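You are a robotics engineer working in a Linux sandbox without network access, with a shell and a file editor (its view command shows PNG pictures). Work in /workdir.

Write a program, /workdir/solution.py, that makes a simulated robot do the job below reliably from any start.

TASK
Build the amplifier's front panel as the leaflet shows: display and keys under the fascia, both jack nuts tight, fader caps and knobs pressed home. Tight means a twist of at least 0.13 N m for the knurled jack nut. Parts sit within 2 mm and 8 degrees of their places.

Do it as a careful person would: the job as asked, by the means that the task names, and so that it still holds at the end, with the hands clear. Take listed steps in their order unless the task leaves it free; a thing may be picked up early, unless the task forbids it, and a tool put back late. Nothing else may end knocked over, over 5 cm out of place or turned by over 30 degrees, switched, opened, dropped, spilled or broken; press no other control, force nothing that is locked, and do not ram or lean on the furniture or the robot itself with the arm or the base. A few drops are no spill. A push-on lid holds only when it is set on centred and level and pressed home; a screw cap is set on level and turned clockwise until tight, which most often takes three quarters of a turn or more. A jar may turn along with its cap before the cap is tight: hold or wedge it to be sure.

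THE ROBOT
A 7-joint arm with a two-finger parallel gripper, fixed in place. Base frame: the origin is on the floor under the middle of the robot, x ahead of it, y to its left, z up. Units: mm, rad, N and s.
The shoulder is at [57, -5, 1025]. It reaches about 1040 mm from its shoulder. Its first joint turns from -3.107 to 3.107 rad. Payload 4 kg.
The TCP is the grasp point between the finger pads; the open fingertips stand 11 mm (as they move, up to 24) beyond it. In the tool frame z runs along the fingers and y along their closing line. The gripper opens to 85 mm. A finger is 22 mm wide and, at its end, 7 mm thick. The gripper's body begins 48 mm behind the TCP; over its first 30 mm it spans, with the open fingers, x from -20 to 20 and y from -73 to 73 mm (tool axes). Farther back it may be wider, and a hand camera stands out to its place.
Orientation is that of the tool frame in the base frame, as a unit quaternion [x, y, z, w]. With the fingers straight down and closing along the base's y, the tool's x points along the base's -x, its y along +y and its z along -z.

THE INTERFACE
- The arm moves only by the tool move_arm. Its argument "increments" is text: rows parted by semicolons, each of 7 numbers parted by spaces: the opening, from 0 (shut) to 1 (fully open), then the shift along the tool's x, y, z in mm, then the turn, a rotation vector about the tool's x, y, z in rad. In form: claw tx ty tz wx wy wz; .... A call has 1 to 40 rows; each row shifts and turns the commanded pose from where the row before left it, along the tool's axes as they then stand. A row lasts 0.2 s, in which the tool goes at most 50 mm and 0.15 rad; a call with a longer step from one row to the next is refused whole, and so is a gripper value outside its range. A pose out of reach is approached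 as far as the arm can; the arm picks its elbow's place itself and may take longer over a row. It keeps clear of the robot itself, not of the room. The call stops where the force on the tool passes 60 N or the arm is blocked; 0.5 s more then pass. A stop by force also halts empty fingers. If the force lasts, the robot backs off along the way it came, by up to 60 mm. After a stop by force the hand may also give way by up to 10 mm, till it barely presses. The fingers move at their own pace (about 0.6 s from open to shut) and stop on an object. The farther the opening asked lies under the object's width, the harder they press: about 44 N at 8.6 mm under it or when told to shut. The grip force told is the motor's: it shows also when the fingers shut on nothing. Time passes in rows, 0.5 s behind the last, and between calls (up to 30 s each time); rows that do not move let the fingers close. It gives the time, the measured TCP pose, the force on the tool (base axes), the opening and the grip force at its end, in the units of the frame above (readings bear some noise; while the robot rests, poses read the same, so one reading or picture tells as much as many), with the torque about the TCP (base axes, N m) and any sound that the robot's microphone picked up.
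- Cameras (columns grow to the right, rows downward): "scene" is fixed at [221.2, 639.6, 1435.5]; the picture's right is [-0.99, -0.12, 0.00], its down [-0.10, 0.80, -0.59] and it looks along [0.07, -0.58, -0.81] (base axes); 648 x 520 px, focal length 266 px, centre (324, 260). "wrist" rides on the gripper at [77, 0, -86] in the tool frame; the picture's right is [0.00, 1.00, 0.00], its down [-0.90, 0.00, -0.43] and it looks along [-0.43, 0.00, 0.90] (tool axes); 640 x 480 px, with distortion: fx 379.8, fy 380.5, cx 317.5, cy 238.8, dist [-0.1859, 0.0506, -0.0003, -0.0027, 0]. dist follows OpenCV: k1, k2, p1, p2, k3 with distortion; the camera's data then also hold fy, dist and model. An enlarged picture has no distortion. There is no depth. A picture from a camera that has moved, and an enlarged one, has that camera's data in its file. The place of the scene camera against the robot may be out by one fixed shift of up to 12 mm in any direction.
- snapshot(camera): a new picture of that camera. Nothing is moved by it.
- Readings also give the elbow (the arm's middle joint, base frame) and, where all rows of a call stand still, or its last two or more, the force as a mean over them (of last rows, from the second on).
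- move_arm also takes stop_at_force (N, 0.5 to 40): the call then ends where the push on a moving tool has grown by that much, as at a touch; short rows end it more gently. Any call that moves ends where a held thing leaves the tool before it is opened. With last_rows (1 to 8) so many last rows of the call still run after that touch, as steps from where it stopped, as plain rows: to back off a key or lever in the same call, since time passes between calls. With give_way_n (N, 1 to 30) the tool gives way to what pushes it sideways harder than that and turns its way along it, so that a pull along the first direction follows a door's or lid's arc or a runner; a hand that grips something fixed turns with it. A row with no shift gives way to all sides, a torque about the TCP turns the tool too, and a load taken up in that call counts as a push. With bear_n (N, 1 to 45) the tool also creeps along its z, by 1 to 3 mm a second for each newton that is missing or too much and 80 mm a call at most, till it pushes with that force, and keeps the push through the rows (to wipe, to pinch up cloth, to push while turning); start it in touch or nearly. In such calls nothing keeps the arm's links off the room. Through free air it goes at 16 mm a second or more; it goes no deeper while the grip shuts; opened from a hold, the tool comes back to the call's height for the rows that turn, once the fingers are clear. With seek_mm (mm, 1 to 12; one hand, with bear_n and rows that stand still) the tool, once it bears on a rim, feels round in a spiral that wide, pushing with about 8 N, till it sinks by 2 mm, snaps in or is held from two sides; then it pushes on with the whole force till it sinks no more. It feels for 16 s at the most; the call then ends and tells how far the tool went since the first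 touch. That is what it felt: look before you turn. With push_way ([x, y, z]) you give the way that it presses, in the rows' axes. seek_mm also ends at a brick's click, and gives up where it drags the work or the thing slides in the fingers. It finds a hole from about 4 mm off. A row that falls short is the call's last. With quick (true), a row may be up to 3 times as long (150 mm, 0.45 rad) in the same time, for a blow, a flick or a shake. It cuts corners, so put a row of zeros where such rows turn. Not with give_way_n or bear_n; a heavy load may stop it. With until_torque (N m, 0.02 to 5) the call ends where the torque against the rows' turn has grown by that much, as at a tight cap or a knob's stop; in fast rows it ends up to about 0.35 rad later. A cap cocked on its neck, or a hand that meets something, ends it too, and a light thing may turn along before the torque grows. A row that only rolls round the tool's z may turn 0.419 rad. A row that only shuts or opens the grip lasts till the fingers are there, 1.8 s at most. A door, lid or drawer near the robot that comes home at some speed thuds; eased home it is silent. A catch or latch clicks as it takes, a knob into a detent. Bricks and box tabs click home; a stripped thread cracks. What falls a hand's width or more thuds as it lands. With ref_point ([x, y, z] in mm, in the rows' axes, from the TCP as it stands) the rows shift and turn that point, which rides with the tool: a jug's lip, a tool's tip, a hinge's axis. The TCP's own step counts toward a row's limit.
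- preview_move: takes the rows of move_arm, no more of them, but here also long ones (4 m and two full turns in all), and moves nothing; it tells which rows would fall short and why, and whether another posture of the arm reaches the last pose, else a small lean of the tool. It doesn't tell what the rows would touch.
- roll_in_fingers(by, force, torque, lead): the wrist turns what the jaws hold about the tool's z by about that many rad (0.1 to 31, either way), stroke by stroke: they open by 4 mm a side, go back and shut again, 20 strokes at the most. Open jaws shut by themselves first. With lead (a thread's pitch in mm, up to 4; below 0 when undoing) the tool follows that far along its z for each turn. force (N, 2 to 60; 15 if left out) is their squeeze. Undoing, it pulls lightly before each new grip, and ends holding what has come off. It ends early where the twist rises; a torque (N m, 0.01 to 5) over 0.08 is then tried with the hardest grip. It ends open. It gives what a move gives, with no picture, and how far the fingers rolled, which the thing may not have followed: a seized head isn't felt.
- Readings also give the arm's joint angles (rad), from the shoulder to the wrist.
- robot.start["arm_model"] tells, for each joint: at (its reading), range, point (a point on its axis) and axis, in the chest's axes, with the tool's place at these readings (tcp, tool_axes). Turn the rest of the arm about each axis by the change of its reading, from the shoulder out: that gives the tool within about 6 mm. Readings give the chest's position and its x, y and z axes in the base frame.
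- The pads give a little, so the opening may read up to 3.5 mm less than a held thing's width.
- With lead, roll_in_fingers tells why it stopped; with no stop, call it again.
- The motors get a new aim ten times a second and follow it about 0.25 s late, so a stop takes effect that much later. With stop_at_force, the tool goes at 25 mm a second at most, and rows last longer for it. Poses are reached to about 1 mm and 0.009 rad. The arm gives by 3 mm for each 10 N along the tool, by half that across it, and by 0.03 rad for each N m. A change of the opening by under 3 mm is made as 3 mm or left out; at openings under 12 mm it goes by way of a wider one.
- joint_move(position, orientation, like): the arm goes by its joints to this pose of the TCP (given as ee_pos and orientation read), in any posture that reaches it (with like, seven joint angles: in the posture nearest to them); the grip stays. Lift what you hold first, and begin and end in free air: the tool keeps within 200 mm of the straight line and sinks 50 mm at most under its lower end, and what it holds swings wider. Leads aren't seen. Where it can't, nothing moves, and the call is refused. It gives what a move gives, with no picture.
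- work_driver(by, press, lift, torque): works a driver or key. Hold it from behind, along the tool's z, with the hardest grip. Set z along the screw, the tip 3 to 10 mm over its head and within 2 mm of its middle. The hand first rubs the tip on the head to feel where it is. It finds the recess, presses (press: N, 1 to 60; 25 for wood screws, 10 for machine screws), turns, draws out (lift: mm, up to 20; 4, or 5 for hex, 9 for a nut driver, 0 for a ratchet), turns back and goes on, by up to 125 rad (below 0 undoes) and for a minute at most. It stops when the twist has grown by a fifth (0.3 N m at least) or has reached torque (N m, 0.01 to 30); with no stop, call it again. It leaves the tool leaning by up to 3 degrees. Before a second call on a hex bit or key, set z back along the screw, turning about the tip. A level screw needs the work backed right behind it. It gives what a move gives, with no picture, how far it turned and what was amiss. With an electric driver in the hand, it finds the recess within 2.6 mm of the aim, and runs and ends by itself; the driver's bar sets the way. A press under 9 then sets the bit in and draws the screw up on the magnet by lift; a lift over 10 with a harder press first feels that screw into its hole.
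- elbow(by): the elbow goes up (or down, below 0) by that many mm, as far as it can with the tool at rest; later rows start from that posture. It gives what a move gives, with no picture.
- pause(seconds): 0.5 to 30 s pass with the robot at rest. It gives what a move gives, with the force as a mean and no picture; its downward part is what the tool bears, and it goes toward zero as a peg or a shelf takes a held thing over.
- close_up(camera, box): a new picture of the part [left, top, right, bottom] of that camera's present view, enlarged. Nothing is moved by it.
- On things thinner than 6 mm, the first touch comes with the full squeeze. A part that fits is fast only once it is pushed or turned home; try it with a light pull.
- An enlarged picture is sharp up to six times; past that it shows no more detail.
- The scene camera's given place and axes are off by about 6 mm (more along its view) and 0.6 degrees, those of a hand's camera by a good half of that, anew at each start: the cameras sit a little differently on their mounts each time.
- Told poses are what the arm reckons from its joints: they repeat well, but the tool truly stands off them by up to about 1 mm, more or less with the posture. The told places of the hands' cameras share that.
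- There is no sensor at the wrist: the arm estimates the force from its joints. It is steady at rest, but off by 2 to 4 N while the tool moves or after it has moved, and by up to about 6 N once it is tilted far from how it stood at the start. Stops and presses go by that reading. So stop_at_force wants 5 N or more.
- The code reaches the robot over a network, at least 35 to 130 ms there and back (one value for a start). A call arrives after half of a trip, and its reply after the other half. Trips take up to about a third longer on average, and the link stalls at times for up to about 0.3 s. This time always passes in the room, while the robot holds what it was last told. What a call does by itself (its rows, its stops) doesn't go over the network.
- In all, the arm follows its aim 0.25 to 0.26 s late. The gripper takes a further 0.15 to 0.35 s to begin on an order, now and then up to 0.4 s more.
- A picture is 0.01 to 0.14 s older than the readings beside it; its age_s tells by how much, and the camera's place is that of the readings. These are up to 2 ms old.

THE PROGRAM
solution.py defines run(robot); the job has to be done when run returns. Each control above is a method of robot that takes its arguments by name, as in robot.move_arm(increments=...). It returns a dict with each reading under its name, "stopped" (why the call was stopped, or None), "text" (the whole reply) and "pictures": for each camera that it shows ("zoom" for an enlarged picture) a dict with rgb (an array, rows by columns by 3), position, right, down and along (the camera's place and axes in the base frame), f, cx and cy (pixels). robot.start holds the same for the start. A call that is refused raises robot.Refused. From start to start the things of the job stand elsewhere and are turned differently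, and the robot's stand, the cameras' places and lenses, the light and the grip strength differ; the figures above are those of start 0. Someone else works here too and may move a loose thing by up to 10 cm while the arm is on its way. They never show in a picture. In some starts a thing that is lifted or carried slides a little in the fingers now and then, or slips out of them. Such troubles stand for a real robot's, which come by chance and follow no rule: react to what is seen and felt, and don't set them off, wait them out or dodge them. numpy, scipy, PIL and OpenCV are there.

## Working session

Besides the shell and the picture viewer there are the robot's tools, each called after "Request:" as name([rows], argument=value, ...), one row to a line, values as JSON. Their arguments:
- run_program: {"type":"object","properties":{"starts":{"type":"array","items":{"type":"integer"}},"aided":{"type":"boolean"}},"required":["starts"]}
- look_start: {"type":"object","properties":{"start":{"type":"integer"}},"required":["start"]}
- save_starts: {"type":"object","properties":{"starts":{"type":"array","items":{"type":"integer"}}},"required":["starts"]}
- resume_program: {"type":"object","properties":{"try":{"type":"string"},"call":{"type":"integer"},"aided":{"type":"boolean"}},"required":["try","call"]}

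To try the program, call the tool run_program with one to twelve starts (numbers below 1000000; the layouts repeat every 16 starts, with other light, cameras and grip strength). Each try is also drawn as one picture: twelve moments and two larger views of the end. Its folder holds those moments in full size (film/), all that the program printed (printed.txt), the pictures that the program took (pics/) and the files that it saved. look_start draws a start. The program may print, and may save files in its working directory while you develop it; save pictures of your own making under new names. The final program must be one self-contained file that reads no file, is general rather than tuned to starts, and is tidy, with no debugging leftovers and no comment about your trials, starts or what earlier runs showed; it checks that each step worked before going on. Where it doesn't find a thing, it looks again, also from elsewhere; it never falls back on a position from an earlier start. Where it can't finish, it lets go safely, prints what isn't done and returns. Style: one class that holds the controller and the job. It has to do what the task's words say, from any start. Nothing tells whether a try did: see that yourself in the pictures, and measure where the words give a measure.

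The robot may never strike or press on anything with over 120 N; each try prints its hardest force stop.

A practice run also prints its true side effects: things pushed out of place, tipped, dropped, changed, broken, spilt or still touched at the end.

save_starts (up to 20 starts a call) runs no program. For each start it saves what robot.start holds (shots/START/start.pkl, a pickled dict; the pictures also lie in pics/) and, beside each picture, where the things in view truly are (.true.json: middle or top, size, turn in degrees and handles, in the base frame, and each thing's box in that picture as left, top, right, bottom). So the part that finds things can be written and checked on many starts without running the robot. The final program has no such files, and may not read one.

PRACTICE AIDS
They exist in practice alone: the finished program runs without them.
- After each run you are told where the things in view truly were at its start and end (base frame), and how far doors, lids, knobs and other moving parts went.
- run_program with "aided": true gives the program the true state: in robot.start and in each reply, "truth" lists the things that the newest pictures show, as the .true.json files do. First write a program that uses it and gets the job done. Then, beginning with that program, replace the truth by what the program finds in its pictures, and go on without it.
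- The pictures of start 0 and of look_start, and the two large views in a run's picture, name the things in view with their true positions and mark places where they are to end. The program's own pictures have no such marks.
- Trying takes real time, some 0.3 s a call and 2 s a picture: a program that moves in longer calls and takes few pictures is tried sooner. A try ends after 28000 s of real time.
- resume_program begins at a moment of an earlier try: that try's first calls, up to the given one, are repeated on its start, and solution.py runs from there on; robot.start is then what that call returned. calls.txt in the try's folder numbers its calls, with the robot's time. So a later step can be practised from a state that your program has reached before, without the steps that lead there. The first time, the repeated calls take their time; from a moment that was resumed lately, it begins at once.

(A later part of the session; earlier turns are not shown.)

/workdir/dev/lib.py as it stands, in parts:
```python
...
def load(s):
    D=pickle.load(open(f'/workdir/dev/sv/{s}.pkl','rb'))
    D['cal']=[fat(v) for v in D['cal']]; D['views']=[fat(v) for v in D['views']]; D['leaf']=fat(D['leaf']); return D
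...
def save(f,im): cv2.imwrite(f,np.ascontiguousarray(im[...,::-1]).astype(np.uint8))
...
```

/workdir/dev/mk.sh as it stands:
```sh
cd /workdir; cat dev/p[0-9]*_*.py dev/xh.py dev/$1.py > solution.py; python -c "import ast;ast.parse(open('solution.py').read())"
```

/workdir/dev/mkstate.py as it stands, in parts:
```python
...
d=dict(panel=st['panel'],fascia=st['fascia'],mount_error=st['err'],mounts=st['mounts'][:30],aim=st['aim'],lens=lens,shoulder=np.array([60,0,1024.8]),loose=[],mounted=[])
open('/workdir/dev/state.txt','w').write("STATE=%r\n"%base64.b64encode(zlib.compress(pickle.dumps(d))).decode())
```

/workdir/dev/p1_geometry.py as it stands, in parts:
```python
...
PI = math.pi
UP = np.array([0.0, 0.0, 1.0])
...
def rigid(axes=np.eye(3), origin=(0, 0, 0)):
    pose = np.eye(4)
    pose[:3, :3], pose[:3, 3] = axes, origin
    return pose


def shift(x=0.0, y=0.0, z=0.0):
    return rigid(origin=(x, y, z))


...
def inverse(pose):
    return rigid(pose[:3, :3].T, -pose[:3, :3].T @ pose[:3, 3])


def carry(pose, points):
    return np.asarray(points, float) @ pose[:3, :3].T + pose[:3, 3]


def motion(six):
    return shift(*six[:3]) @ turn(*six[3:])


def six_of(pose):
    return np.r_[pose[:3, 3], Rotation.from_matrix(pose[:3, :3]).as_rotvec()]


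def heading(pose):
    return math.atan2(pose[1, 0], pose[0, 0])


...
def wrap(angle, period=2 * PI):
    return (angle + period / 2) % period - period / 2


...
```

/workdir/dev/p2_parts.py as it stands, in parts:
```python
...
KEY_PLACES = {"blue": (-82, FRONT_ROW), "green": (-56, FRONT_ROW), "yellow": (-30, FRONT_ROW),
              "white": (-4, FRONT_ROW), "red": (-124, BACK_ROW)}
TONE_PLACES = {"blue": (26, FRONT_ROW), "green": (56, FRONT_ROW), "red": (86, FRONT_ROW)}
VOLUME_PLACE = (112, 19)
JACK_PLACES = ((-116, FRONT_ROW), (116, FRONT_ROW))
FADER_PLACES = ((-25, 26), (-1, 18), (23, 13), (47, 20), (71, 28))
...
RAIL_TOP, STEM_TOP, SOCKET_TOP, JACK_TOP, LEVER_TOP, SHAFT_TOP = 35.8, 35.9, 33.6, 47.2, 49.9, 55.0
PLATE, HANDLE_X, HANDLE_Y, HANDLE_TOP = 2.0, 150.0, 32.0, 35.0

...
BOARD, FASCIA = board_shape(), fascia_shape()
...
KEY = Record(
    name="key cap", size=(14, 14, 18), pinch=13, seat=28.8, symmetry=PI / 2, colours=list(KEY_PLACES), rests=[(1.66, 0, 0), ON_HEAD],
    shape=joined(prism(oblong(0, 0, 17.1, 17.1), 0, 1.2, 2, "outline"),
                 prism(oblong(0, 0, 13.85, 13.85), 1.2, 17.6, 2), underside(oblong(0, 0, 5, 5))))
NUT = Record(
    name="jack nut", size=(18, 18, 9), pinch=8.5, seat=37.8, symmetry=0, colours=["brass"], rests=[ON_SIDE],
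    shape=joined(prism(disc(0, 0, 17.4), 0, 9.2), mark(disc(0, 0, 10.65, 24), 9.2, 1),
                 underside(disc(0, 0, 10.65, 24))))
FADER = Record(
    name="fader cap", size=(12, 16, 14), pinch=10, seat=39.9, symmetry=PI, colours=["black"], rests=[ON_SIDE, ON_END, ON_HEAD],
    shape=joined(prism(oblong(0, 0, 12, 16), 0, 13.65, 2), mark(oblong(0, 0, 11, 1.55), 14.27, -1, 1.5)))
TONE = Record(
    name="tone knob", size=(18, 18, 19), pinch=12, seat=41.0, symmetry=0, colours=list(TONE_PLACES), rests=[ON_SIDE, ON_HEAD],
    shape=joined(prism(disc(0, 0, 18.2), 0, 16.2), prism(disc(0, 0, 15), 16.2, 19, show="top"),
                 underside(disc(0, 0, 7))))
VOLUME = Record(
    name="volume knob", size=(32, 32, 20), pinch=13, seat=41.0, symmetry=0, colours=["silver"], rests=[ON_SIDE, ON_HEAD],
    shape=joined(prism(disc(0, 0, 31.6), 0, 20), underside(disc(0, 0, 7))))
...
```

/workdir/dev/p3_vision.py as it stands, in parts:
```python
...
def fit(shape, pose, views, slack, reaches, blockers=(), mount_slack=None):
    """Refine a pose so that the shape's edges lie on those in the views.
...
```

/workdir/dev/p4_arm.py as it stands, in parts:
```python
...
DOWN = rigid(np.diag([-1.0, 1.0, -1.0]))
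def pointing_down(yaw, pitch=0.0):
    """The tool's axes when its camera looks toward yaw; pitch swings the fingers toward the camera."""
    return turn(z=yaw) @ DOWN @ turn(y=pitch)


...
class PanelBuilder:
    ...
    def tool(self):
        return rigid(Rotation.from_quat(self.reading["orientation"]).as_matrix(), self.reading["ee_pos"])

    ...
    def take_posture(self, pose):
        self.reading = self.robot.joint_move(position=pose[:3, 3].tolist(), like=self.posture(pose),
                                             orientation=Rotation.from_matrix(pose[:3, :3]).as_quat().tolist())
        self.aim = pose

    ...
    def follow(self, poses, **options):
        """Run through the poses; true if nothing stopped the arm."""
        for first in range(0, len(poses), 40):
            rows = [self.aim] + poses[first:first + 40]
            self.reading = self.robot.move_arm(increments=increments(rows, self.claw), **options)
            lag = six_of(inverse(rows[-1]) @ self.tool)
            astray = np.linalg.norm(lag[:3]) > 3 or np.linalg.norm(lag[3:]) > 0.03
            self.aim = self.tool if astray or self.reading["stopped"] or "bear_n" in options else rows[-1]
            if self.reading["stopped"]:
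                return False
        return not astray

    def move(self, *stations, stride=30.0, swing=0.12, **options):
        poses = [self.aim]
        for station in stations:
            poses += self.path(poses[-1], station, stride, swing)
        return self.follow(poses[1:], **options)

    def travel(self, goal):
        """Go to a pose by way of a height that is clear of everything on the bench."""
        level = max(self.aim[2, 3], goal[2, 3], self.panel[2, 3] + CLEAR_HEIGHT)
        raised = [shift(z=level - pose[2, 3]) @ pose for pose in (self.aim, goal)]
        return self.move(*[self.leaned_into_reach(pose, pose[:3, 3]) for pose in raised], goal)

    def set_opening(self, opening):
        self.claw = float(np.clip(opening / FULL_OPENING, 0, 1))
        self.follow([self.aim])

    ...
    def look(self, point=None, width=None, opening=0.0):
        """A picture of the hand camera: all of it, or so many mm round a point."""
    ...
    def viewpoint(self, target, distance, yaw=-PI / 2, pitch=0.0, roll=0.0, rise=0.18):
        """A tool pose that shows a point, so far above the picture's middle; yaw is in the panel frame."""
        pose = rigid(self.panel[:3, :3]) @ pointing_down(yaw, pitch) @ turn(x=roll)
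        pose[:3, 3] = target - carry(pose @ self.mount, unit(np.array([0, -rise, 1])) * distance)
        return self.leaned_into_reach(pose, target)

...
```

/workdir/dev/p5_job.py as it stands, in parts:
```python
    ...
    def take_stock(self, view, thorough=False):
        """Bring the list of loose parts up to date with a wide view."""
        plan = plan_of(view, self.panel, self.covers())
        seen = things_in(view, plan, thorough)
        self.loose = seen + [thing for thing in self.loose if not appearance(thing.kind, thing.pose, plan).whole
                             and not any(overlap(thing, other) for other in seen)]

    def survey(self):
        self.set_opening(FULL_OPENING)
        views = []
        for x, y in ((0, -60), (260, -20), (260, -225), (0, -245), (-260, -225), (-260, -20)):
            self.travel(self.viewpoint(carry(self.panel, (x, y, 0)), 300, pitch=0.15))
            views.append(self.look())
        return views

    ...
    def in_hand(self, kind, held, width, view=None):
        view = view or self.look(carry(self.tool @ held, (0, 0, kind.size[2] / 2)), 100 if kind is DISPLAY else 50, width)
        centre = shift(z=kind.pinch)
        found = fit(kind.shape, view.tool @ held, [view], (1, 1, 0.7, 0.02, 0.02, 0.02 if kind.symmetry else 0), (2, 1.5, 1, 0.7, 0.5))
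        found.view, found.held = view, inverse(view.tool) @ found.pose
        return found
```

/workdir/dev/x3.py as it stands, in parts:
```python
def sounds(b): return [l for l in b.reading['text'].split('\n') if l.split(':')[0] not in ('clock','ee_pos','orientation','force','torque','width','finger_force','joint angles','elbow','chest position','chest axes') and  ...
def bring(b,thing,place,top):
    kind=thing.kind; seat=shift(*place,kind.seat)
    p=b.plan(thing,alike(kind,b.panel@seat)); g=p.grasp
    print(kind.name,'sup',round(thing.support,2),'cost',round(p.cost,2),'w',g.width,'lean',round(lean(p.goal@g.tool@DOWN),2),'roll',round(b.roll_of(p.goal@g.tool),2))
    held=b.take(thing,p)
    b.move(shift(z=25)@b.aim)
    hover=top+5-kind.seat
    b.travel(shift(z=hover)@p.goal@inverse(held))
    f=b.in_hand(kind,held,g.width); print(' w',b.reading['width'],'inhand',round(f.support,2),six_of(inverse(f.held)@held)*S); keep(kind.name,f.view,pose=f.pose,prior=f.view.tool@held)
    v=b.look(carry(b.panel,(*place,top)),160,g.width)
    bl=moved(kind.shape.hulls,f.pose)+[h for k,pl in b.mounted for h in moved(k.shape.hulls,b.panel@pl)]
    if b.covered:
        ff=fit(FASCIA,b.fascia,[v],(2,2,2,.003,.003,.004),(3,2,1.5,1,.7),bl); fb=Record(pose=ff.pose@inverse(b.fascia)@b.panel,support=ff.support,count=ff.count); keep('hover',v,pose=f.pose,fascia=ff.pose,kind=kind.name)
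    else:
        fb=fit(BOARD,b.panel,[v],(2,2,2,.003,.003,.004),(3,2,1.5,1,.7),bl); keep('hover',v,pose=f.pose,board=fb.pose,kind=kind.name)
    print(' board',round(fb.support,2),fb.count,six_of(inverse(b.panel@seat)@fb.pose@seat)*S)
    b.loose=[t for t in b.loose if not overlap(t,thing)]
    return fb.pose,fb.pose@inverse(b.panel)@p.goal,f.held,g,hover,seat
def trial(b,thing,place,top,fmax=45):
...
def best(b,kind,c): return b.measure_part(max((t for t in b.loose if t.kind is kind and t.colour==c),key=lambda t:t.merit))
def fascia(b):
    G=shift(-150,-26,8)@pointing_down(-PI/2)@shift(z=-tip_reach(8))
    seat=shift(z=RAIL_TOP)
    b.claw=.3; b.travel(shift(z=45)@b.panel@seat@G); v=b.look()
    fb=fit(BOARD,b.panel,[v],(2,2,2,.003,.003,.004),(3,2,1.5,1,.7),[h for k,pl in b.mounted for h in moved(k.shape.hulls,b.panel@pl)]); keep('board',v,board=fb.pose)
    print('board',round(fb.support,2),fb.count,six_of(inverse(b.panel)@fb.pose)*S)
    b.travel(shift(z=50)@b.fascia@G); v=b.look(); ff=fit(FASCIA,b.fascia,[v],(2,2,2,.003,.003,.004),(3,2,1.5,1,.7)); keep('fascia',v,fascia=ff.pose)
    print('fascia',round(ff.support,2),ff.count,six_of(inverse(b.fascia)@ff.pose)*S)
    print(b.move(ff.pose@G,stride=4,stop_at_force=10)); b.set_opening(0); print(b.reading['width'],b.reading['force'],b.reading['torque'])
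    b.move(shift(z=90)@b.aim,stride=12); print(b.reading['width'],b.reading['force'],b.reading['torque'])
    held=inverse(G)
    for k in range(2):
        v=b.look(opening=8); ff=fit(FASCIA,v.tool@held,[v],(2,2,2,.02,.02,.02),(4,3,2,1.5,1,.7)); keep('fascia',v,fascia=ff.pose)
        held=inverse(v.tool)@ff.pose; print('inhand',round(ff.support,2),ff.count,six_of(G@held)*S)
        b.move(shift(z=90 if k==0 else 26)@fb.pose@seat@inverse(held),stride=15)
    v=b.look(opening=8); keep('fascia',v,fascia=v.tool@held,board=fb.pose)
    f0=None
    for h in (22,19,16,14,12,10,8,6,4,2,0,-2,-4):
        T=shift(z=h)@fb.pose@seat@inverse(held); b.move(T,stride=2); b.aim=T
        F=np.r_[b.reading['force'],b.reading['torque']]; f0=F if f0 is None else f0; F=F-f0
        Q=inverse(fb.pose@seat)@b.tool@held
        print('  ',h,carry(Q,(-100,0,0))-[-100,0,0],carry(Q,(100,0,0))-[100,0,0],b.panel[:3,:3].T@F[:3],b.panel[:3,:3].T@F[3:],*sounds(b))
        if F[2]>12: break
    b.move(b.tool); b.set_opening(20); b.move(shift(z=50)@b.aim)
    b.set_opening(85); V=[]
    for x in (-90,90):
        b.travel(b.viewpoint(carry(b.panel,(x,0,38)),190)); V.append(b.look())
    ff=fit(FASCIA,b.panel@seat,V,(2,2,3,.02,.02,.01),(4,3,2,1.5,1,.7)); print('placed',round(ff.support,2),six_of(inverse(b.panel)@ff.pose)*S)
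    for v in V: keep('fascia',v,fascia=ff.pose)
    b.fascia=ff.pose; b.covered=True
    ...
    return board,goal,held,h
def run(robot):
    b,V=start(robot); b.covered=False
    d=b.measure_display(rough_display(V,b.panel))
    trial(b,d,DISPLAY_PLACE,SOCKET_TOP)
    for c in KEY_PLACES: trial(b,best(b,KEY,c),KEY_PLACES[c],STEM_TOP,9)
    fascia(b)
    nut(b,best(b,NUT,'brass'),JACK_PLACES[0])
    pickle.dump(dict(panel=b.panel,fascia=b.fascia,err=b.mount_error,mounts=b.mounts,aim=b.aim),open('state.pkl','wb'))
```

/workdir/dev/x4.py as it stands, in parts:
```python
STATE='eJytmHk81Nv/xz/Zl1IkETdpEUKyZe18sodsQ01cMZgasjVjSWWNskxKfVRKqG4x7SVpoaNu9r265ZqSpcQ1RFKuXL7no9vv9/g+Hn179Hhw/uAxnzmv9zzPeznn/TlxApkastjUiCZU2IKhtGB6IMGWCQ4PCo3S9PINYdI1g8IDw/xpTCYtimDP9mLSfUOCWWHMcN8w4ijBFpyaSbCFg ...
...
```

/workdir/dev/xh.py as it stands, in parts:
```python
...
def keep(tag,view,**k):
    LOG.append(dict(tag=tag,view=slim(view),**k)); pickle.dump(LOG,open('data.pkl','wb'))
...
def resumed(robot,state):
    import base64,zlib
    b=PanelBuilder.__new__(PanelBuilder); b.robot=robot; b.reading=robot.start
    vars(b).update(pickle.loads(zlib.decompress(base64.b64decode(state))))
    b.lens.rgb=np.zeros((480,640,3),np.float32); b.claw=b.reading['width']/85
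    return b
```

View /tmp/a.png

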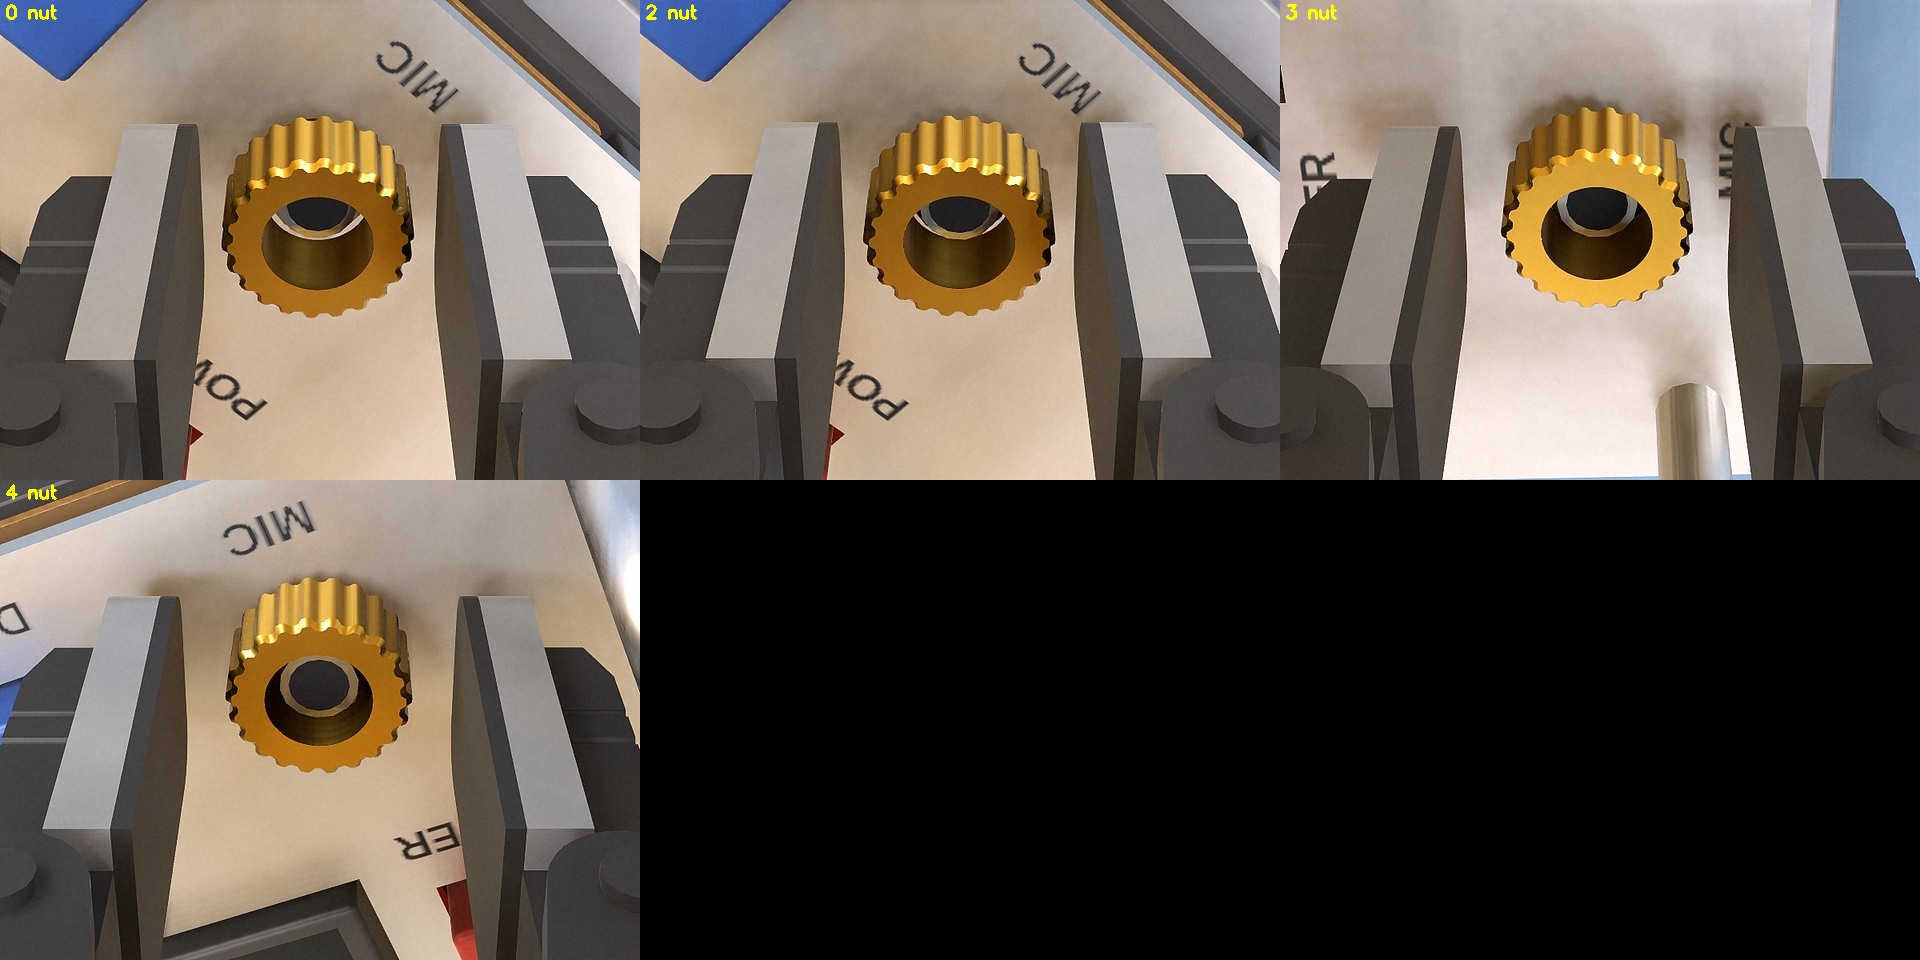

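View /workdir/start0/pics/000_scene.png

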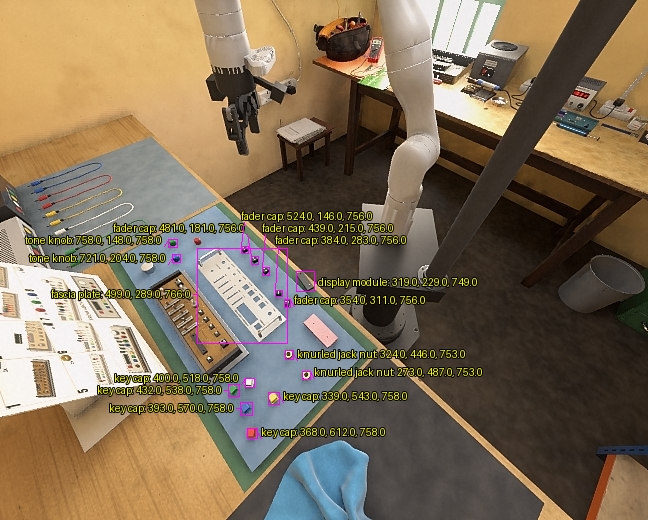

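```bash
cd /workdir && ls pics runs/005_start5 runs/005_start5/pics | head -60; cat shots/5/pics/*scene.true.json | head -c 3500
```

```text
pics:
leaflet.png
m.png
m2.png
o.png
scenes0.png
scenes1.png
scenes2.png
scenes3.png
wrists0.png
wrists1.png
wrists2.png
wrists3.png

runs/005_start5:
calls.txt
data.pkl
film
film.png
pics
printed.txt
solution.py

runs/005_start5/pics:
000_scene.json
000_scene.png
000_wrist.json
000_wrist.png
043_wrist.json
043_wrist.png
046_wrist.json
046_wrist.png
048_wrist.json
048_wrist.png
050_wrist.json
050_wrist.png
053_wrist.json
053_wrist.png
055_wrist.json
055_wrist.png
057_wrist.json
057_wrist.png
059_zoom.json
059_zoom.png
061_zoom.json
061_zoom.png
064_zoom.json
064_zoom.png
067_zoom.json
067_zoom.png
069_zoom.json
069_zoom.png
072_zoom.json
072_zoom.png
074_zoom.json
074_zoom.png
076_zoom.json
076_zoom.png
079_zoom.json
079_zoom.png
{"time_s": 0.0, "things": [{"name": "fascia plate", "centre": [529.0, 132.0, 766.0], "size": [320.0, 88.0, 35.0], "yaw": -51.0, "tilt": 0, "foot_top_z": [749.0, 784.0], "box": [277, 182, 352, 211]}, {"name": "display module", "centre": [383.0, 434.0, 758.0], "size": [66.0, 22.0, 17.0], "yaw": 31.0, "tilt": 0, "foot_top_z": [749.0, 766.0], "box": [249, 170, 261, 179]}, {"name": "key cap", "centre": [448.0, 466.0, 758.0], "size": [17.0, 17.0, 18.0], "yaw": -56.0, "tilt": 0, "foot_top_z": [749.0, 767.0]}, {"name": "key cap", "centre": [480.0, 428.0, 758.0], "size": [17.0, 17.0, 18.0], "yaw": -51.0, "tilt": 0, "foot_top_z": [749.0, 767.0]}, {"name": "key cap", "centre": [512.0, 389.0, 758.0], "size": [17.0, 17.0, 18.0], "yaw": -46.0, "tilt": 0, "foot_top_z": [749.0, 767.0]}, {"name": "key cap", "centre": [422.0, 412.0, 758.0], "size": [17.0, 17.0, 18.0], "yaw": -56.0, "tilt": 0, "foot_top_z": [749.0, 767.0]},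 {"name": "key cap", "centre": [453.0, 374.0, 758.0], "size": [17.0, 17.0, 18.0], "yaw": -51.0, "tilt": 0, "foot_top_z": [749.0, 767.0]}, {"name": "knurled jack nut", "centre": [346.0, 370.0, 753.0], "size": [18.0, 18.0, 9.0], "yaw": -51.0, "tilt": 0, "foot_top_z": [749.0, 758.0]}, {"name": "knurled jack nut", "centre": [380.0, 334.0, 753.0], "size": [18.0, 18.0, 9.0], "yaw": 22.0, "tilt": 0, "foot_top_z": [749.0, 758.0]}, {"name": "fader cap", "centre": [386.0, 156.0, 756.0], "size": [12.0, 16.0, 14.0], "yaw": -55.0, "tilt": 0, "foot_top_z": [749.0, 763.0]}, {"name": "fader cap", "centre": [421.0, 114.0, 756.0], "size": [12.0, 16.0, 14.0], "yaw": -51.0, "tilt": 0, "foot_top_z": [749.0, 763.0]}, {"name": "fader cap", "centre": [456.0, 71.0, 756.0], "size": [12.0, 16.0, 14.0], "yaw": -47.0, "tilt": 0, "foot_top_z": [749.0, 763.0]}, {"name": "fader cap", "centre": [491.0, 29.0, 756.0], "size": [12.0, 16.0, 14.0], "yaw": -55.0, "tilt": 0, "foot_top_z": [749.0, 763.0]}, {"name": "fader cap", "centre": [519.0, 5.0, 756.0], "size": [12.0, 16.0, 14.0], "yaw": 154.0, "tilt": 0, "foot_top_z": [749.0, 763.0]}, {"name": "tone knob", "centre": [730.0, 6.0, 758.0], "size": [18.0, 18.0, 19.0], "yaw": -51.0, "tilt": 0, "foot_top_z": [749.0, 768.0]}, {"name": "tone knob", "centre": [756.0, -57.0, 758.0], "size": [18.0, 18.0, 19.0], "yaw": -51.0, "tilt": 0, "foot_top_z": [749.0, 768.0]}]}
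```

```bash
cd /workdir && cat > /tmp/l.py <<'E'
exec(open('/workdir/dev/lib.py').read())
D=load(21); save('/tmp/b.png',cv2.resize(D['leaf'].rgb,None,fx=2,fy=2,interpolation=cv2.INTER_CUBIC))
E
timeout 100 python /tmp/l.py
```

```text
(no output)
```

View /tmp/b.png

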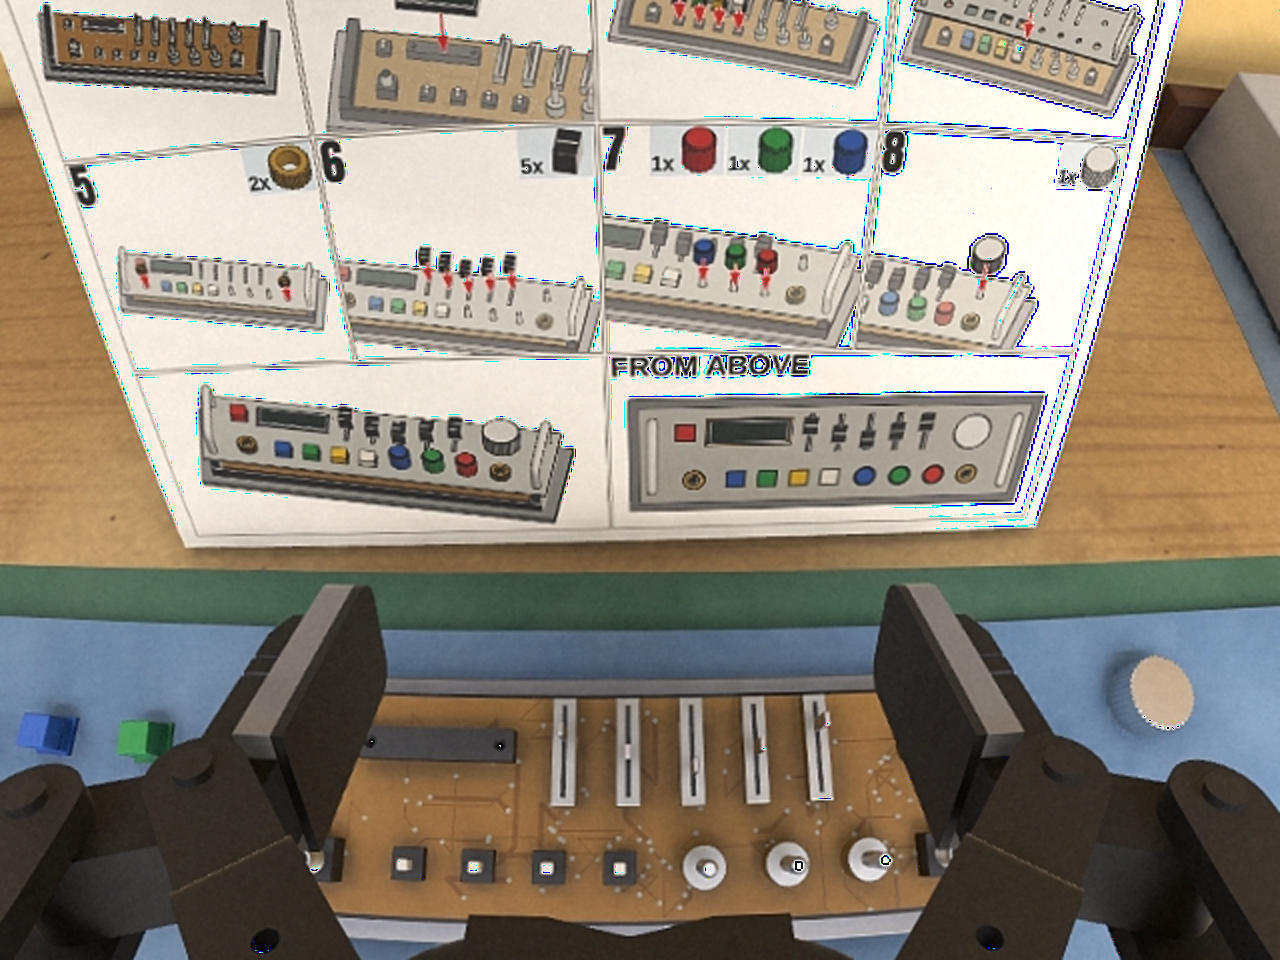

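```bash
cd /workdir && sed -i 's/PLATE, HANDLE_X, HANDLE_Y, HANDLE_TOP = 2.0/PLATE, HANDLE_X, HANDLE_Y, HANDLE_TOP = 3.0/; s/pinch=8.5, seat=37.8/pinch=8.5, seat=38.8/' dev/p2_parts.py && python - <<'E'
x3=open('/workdir/dev/x3.py').read()
head=x3[:x3.index('def fascia(b)')]
body='''
def run(robot):
    b=resumed(robot,STATE); b.aim=b.tool
    axis=b.tool[:3,3].copy(); base=rigid(b.panel[:3,:3])
    def at(yaw,dz): 
        T=base@pointing_down(yaw); T[:3,3]=axis+dz*UP; return T
    def rep(tag):
        r=b.reading; print('  ',tag,b.panel[:3,:3].T@(b.tool[:3,3]-axis),'yaw %.3f'%wrap(heading(inverse(base)@b.tool@DOWN)),b.panel[:3,:3].T@r['force'],r['torque'][2],r['width'],*sounds(b))
    b.move(shift(z=80)@b.aim); b.take_posture(at(-PI/2,80)); b.move(at(-PI/2,0)); rep('there')
    dz=0; done=False
    for k in range(10):
        b.move(at(-PI/2+.8,dz)); rep('back'); b.set_opening(0); rep('shut'); t0=b.reading['torque'][2]
        a=.8; step=.2; ts=[]; hi=0
        while a>-.79:
            a-=step; b.move(at(-PI/2+a,dz-1)); t=b.reading['torque'][2]-t0; ts.append('%.2f:%.2f'%(wrap(heading(inverse(base)@b.tool@DOWN))+PI/2,t)+''.join(sounds(b)))
            if abs(t)>.15: step=.04; hi+=1
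            if abs(t)>1.2 or 'crack' in b.reading['text'] or hi>22: done=True; break
        print('   ',' '.join(ts)); rep('end'); dz=b.tool[2,3]-axis[2]-.7
        b.set_opening(24); rep('open')
        if done: break
    v=b.look(axis-20*UP,60); keep('nut',v); print(robot.snapshot(camera='wrist')['truth'])
    b.move(shift(z=80)@b.aim)
    b.mounted=[(KEY,shift(*p,KEY.seat)) for p in KEY_PLACES.values()]+[(NUT,shift(*JACK_PLACES[0],NUT.seat))]
    V=b.survey(); fas=b.fascia=fit(FASCIA,b.panel@shift(z=RAIL_TOP),V[:1],(2,2,1,.003,.003,.004),(3,2,1.5,1,.7)).pose; b.covered=True
    b.fascia=b.panel@shift(z=RAIL_TOP)
    for v in V: b.take_stock(v)
    print([(t.colour[:3],t.kind.name[:3],round(t.merit,2)) for t in b.loose])
    for pl in FADER_PLACES[:2]: trial(b,best(b,FADER,'black'),pl,LEVER_TOP,40)
    trial(b,best(b,TONE,'red'),TONE_PLACES['red'],SHAFT_TOP,45)
    trial(b,best(b,VOLUME,'silver'),VOLUME_PLACE,SHAFT_TOP,45)
    b.set_opening(85)
    for x in (-60,80):
        for pitch in (-.3,.3):
            b.travel(b.viewpoint(carry(b.panel,(x,0,45)),200,pitch=pitch)); keep('end',b.look(carry(b.panel,(x,0,45)),200),fascia=b.fascia)
'''
open('/workdir/dev/x5.py','w').write(head+open('/workdir/dev/state.txt').read()+body)
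s=open('/workdir/dev/p4_arm.py').read()
s=s.replace('''            if self.reading["stopped"]:
                return False
''','''            if self.reading["stopped"]:
                return False
            if self.reading["force"][2] < 4 and self.claw > 0:
                self.aim = self.aim @ motion(0.5 * six_of(inverse(self.aim) @ self.tool))
''') if 0 else s
open('/workdir/dev/p4_arm.py','w').write(s)
s=open('/workdir/dev/x5.py').read()
s=s.replace('''    f=b.in_hand(kind,held,g.width); print''','''    b.aim=b.tool; b.move(shift(z=hover)@p.goal@inverse(held)); print(' servo',six_of(inverse(b.aim)@b.tool)*S)
    f=b.in_hand(kind,held,g.width); print''')
open('/workdir/dev/x5.py','w').write(s)
E
sh dev/mk.sh x5
```

```text
(no output)
```

Request:
resume_program(try="012_start21", call=243, aided=true)

```text
start 21: the program ran to its end; ended at 759 s after 297 calls; force stops 0; side effects: none; picture: runs/013_start21/film.png
truly, at the start (base frame, mm): fascia plate middle [529.0, 132.0, 766.0], turned -51.0 degrees; display module middle [383.0, 434.0, 758.0], turned 31.0 degrees; key cap middle [448.0, 466.0, 758.0], turned -56.0 degrees; key cap middle [480.0, 428.0, 758.0], turned -51.0 degrees; key cap middle [512.0, 389.0, 758.0], turned -46.0 degrees; key cap middle [422.0, 412.0, 758.0], turned -56.0 degrees; key cap middle [453.0, 373.0, 758.0], turned -51.0 degrees; knurled jack nut middle [346.0, 370.0, 753.0], turned -51.0 degrees; knurled jack nut middle [380.0, 334.0, 753.0], turned 22.0 degrees; fader cap middle [386.0, 156.0, 756.0], turned -55.0 degrees; fader cap middle [421.0, 114.0, 756.0], turned -51.0 degrees; fader cap middle [456.0, 71.0, 756.0], turned -47.0 degrees; fader cap middle [491.0, 29.0, 756.0],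 turned -55.0 degrees; fader cap middle [519.0, 5.0, 756.0], turned 154.0 degrees; tone knob middle [730.0, 5.0, 758.0], turned -51.0 degrees; tone knob middle [756.0, -57.0, 758.0], turned -51.0 degrees
truly, at the end (base frame, mm): fascia plate middle [630.0, 214.0, 802.0], turned -51.0 degrees; display module middle [601.0, 286.0, 783.0], turned -51.0 degrees; key cap middle [569.0, 325.0, 787.0], turned 129.0 degrees; key cap middle [562.0, 264.0, 787.0], turned -141.0 degrees; key cap middle [578.0, 244.0, 788.0], turned -51.0 degrees; key cap middle [595.0, 224.0, 787.0], turned -141.0 degrees; key cap middle [611.0, 204.0, 787.0], turned -141.0 degrees; knurled jack nut middle [540.0, 291.0, 792.0], turned -152.0 degrees; fader cap middle [386.0, 156.0, 756.0], turned -55.0 degrees; fader cap middle [635.0, 251.0, 796.0], turned -51.0 degrees; fader cap middle [644.0, 227.0, 796.0], turned -51.0 degrees; fader cap middle [491.0, 29.0, 756.0], turned -55.0 degrees; fader cap middle [520.0, 6.0, 756.0], turned 154.0 degrees; tone knob middle [731.0, 6.0, 758.0], turned -51.0 degrees; tone knob middle [756.0, -57.0, 758.0], turned -51.0 degrees; tone knob middle [668.0, 134.0, 799.0], turned -35.0 degrees
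-2.6  -0.06  0.  ]
   relaxed [-1.4   4.97  2.5 ]
fader cap sup 0.89 cost 2.94 w 16 lean 0.52 roll -0.97
 servo [-0.68  0.4   0.28  0.53  1.77  3.32]
 w 15.9 inhand 0.53 [-0.42  0.22 -0.37 -4.16 -1.22  3.13]
 board 0.93 174 [ 0.39 -0.1   0.81 -0.55 -0.47 -0.53]
   53:-0.4,-0.6,52.4 F0,0,0 | 51:-0.5,-0.4,51.5 F1,1,-0 | 49:-0.5,-0.4,49.0 F2,1,-2 | 47:-0.6,-0.1,48.0 F2,1,-1 | 45:-0.8,0.5,45.6 F2,1,-2 | 43:-1.1,0.1,43.5 F1,-1,-1 | 41:-0.9,0.3,41.1 F0,-1,-2 | 39:-0.9,0.3,41.0 F0,0,1 | 37:-0.9,0.4,40.9 F1,-1,3 | 35:-0.9,0.5,40.9 F0,-1,5 | 33:-0.9,0.6,40.9 F-0,-2,8 | 31:-0.9,0.8,40.8 F-0,-3,11 | 29:-0.9,0.9,40.8 F1,-3,13 | 25:-0.9,0.9,40.7 F-0,-3,19 | 21:-0.8,0.7,39.7 F-1,-4,23heard: snap | 17:-0.9,0.7,39.7 F-1,-5,28 | 13:-0.7,0.8,38.8 F-0,-6,34 | 9:-0.7,0.9,38.6 F-1,-7,39 side [-3.35 -2.34  0.  ]
   relaxed [ 1.27  0.78 -0.8 ]
tone knob sup 0.83 cost 0.2 w 18 lean 0.0 roll -0.06
 servo [ 0.65  0.87 -0.6  -0.15  1.99 -1.15]
 w 18.0 inhand 0.73 [ 0.12  0.22  0.05 -2.6   1.71 -0.  ]
 board 0.9 114 [ 0.46  0.87  0.83 -0.05 -0.36 -1.16]
   58:0.6,0.2,58.1 F0,0,0 | 56:0.5,0.3,56.1 F1,1,-1 | 54:0.8,0.1,54.2 F1,1,-0 | 52:-0.0,0.6,52.7 F-1,1,1 | 50:-0.2,0.3,49.9 F-1,2,1 | 48:-0.3,0.3,48.9 F-2,-1,1 | 46:-0.3,0.1,46.9 F-2,-1,1 | 44:-0.3,0.3,45.3 F-2,-1,0 | 42:-0.3,0.2,43.0 F-2,-1,0 | 40:-0.3,0.3,41.2 F-3,-2,3 | 38:-0.2,0.3,41.2 F-3,-3,5 | 36:-0.2,0.3,41.1 F-4,-4,8 | 34:-0.3,0.4,41.1 F-4,-3,10 | 32:-0.3,0.4,41.0 F-4,-4,13 | 28:-0.3,0.5,40.9 F-4,-5,19 | 24:-0.4,0.2,40.1 F-4,-5,22heard: snap | 20:-0.3,0.2,40.1 F-5,-7,27 | 16:-0.2,0.4,39.9 F-5,-7,31 | 12:-0.1,1.0,37.9 F-3,-5,32 | 8:0.1,1.7,34.5 F-0,-6,33 side [-7.06 -0.39  0.  ]
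   relaxed [-0.94 -3.73 -0.5 ]
volume knob sup 0.7 cost 0.54 w 32 lean 0.17 roll -0.34
 servo [ 0.5  -0.5  -0.52 -0.43 -1.81 -2.4 ]
 w 32.0 inhand 0.63 [ 0.18  0.06  0.05 -0.4   0.87  0.  ]
 board 0.95 42 [ 0.11  1.51  0.64 -0.06 -0.2  -0.37]
   58:-0.3,0.6,58.6 F0,0,0 | 56:-0.3,0.1,56.1 F-0,-1,-1 | 54:-0.4,0.2,53.9 F-1,-1,-0 | 52:0.1,0.8,53.0 F-2,-2,2 | 50:-0.1,0.1,52.3 F-1,-2,3 | 48:-0.2,-0.1,47.7 F-1,-0,-1 | 46:-0.2,0.2,45.7 F-3,-3,2 | 44:-0.2,0.0,43.2 F-2,-2,2 | 42:-0.1,0.2,42.3 F-3,-3,1 | 40:-0.1,0.1,41.4 F-4,-3,2 | 38:-0.1,0.1,41.3 F-4,-4,5 | 36:-0.1,0.1,41.3 F-5,-5,7 | 34:-0.1,0.1,41.3 F-6,-6,10 | 32:-0.1,0.0,41.2 F-5,-6,12 | 28:-0.1,0.2,41.2 F-5,-7,16 | 24:-0.0,0.4,41.1 F-5,-7,21 | 20:0.6,1.0,39.0 F-5,-9,22 | 16:1.1,1.6,37.4 F-4,-5,23 | 12:1.2,1.5,35.5 F-4,-6,26 | 8:1.1,1.6,35.3 F-4,-6,29 side [-8.   -0.47  0.  ]
   relaxed [-3.4  -4.07  3.6 ]
```

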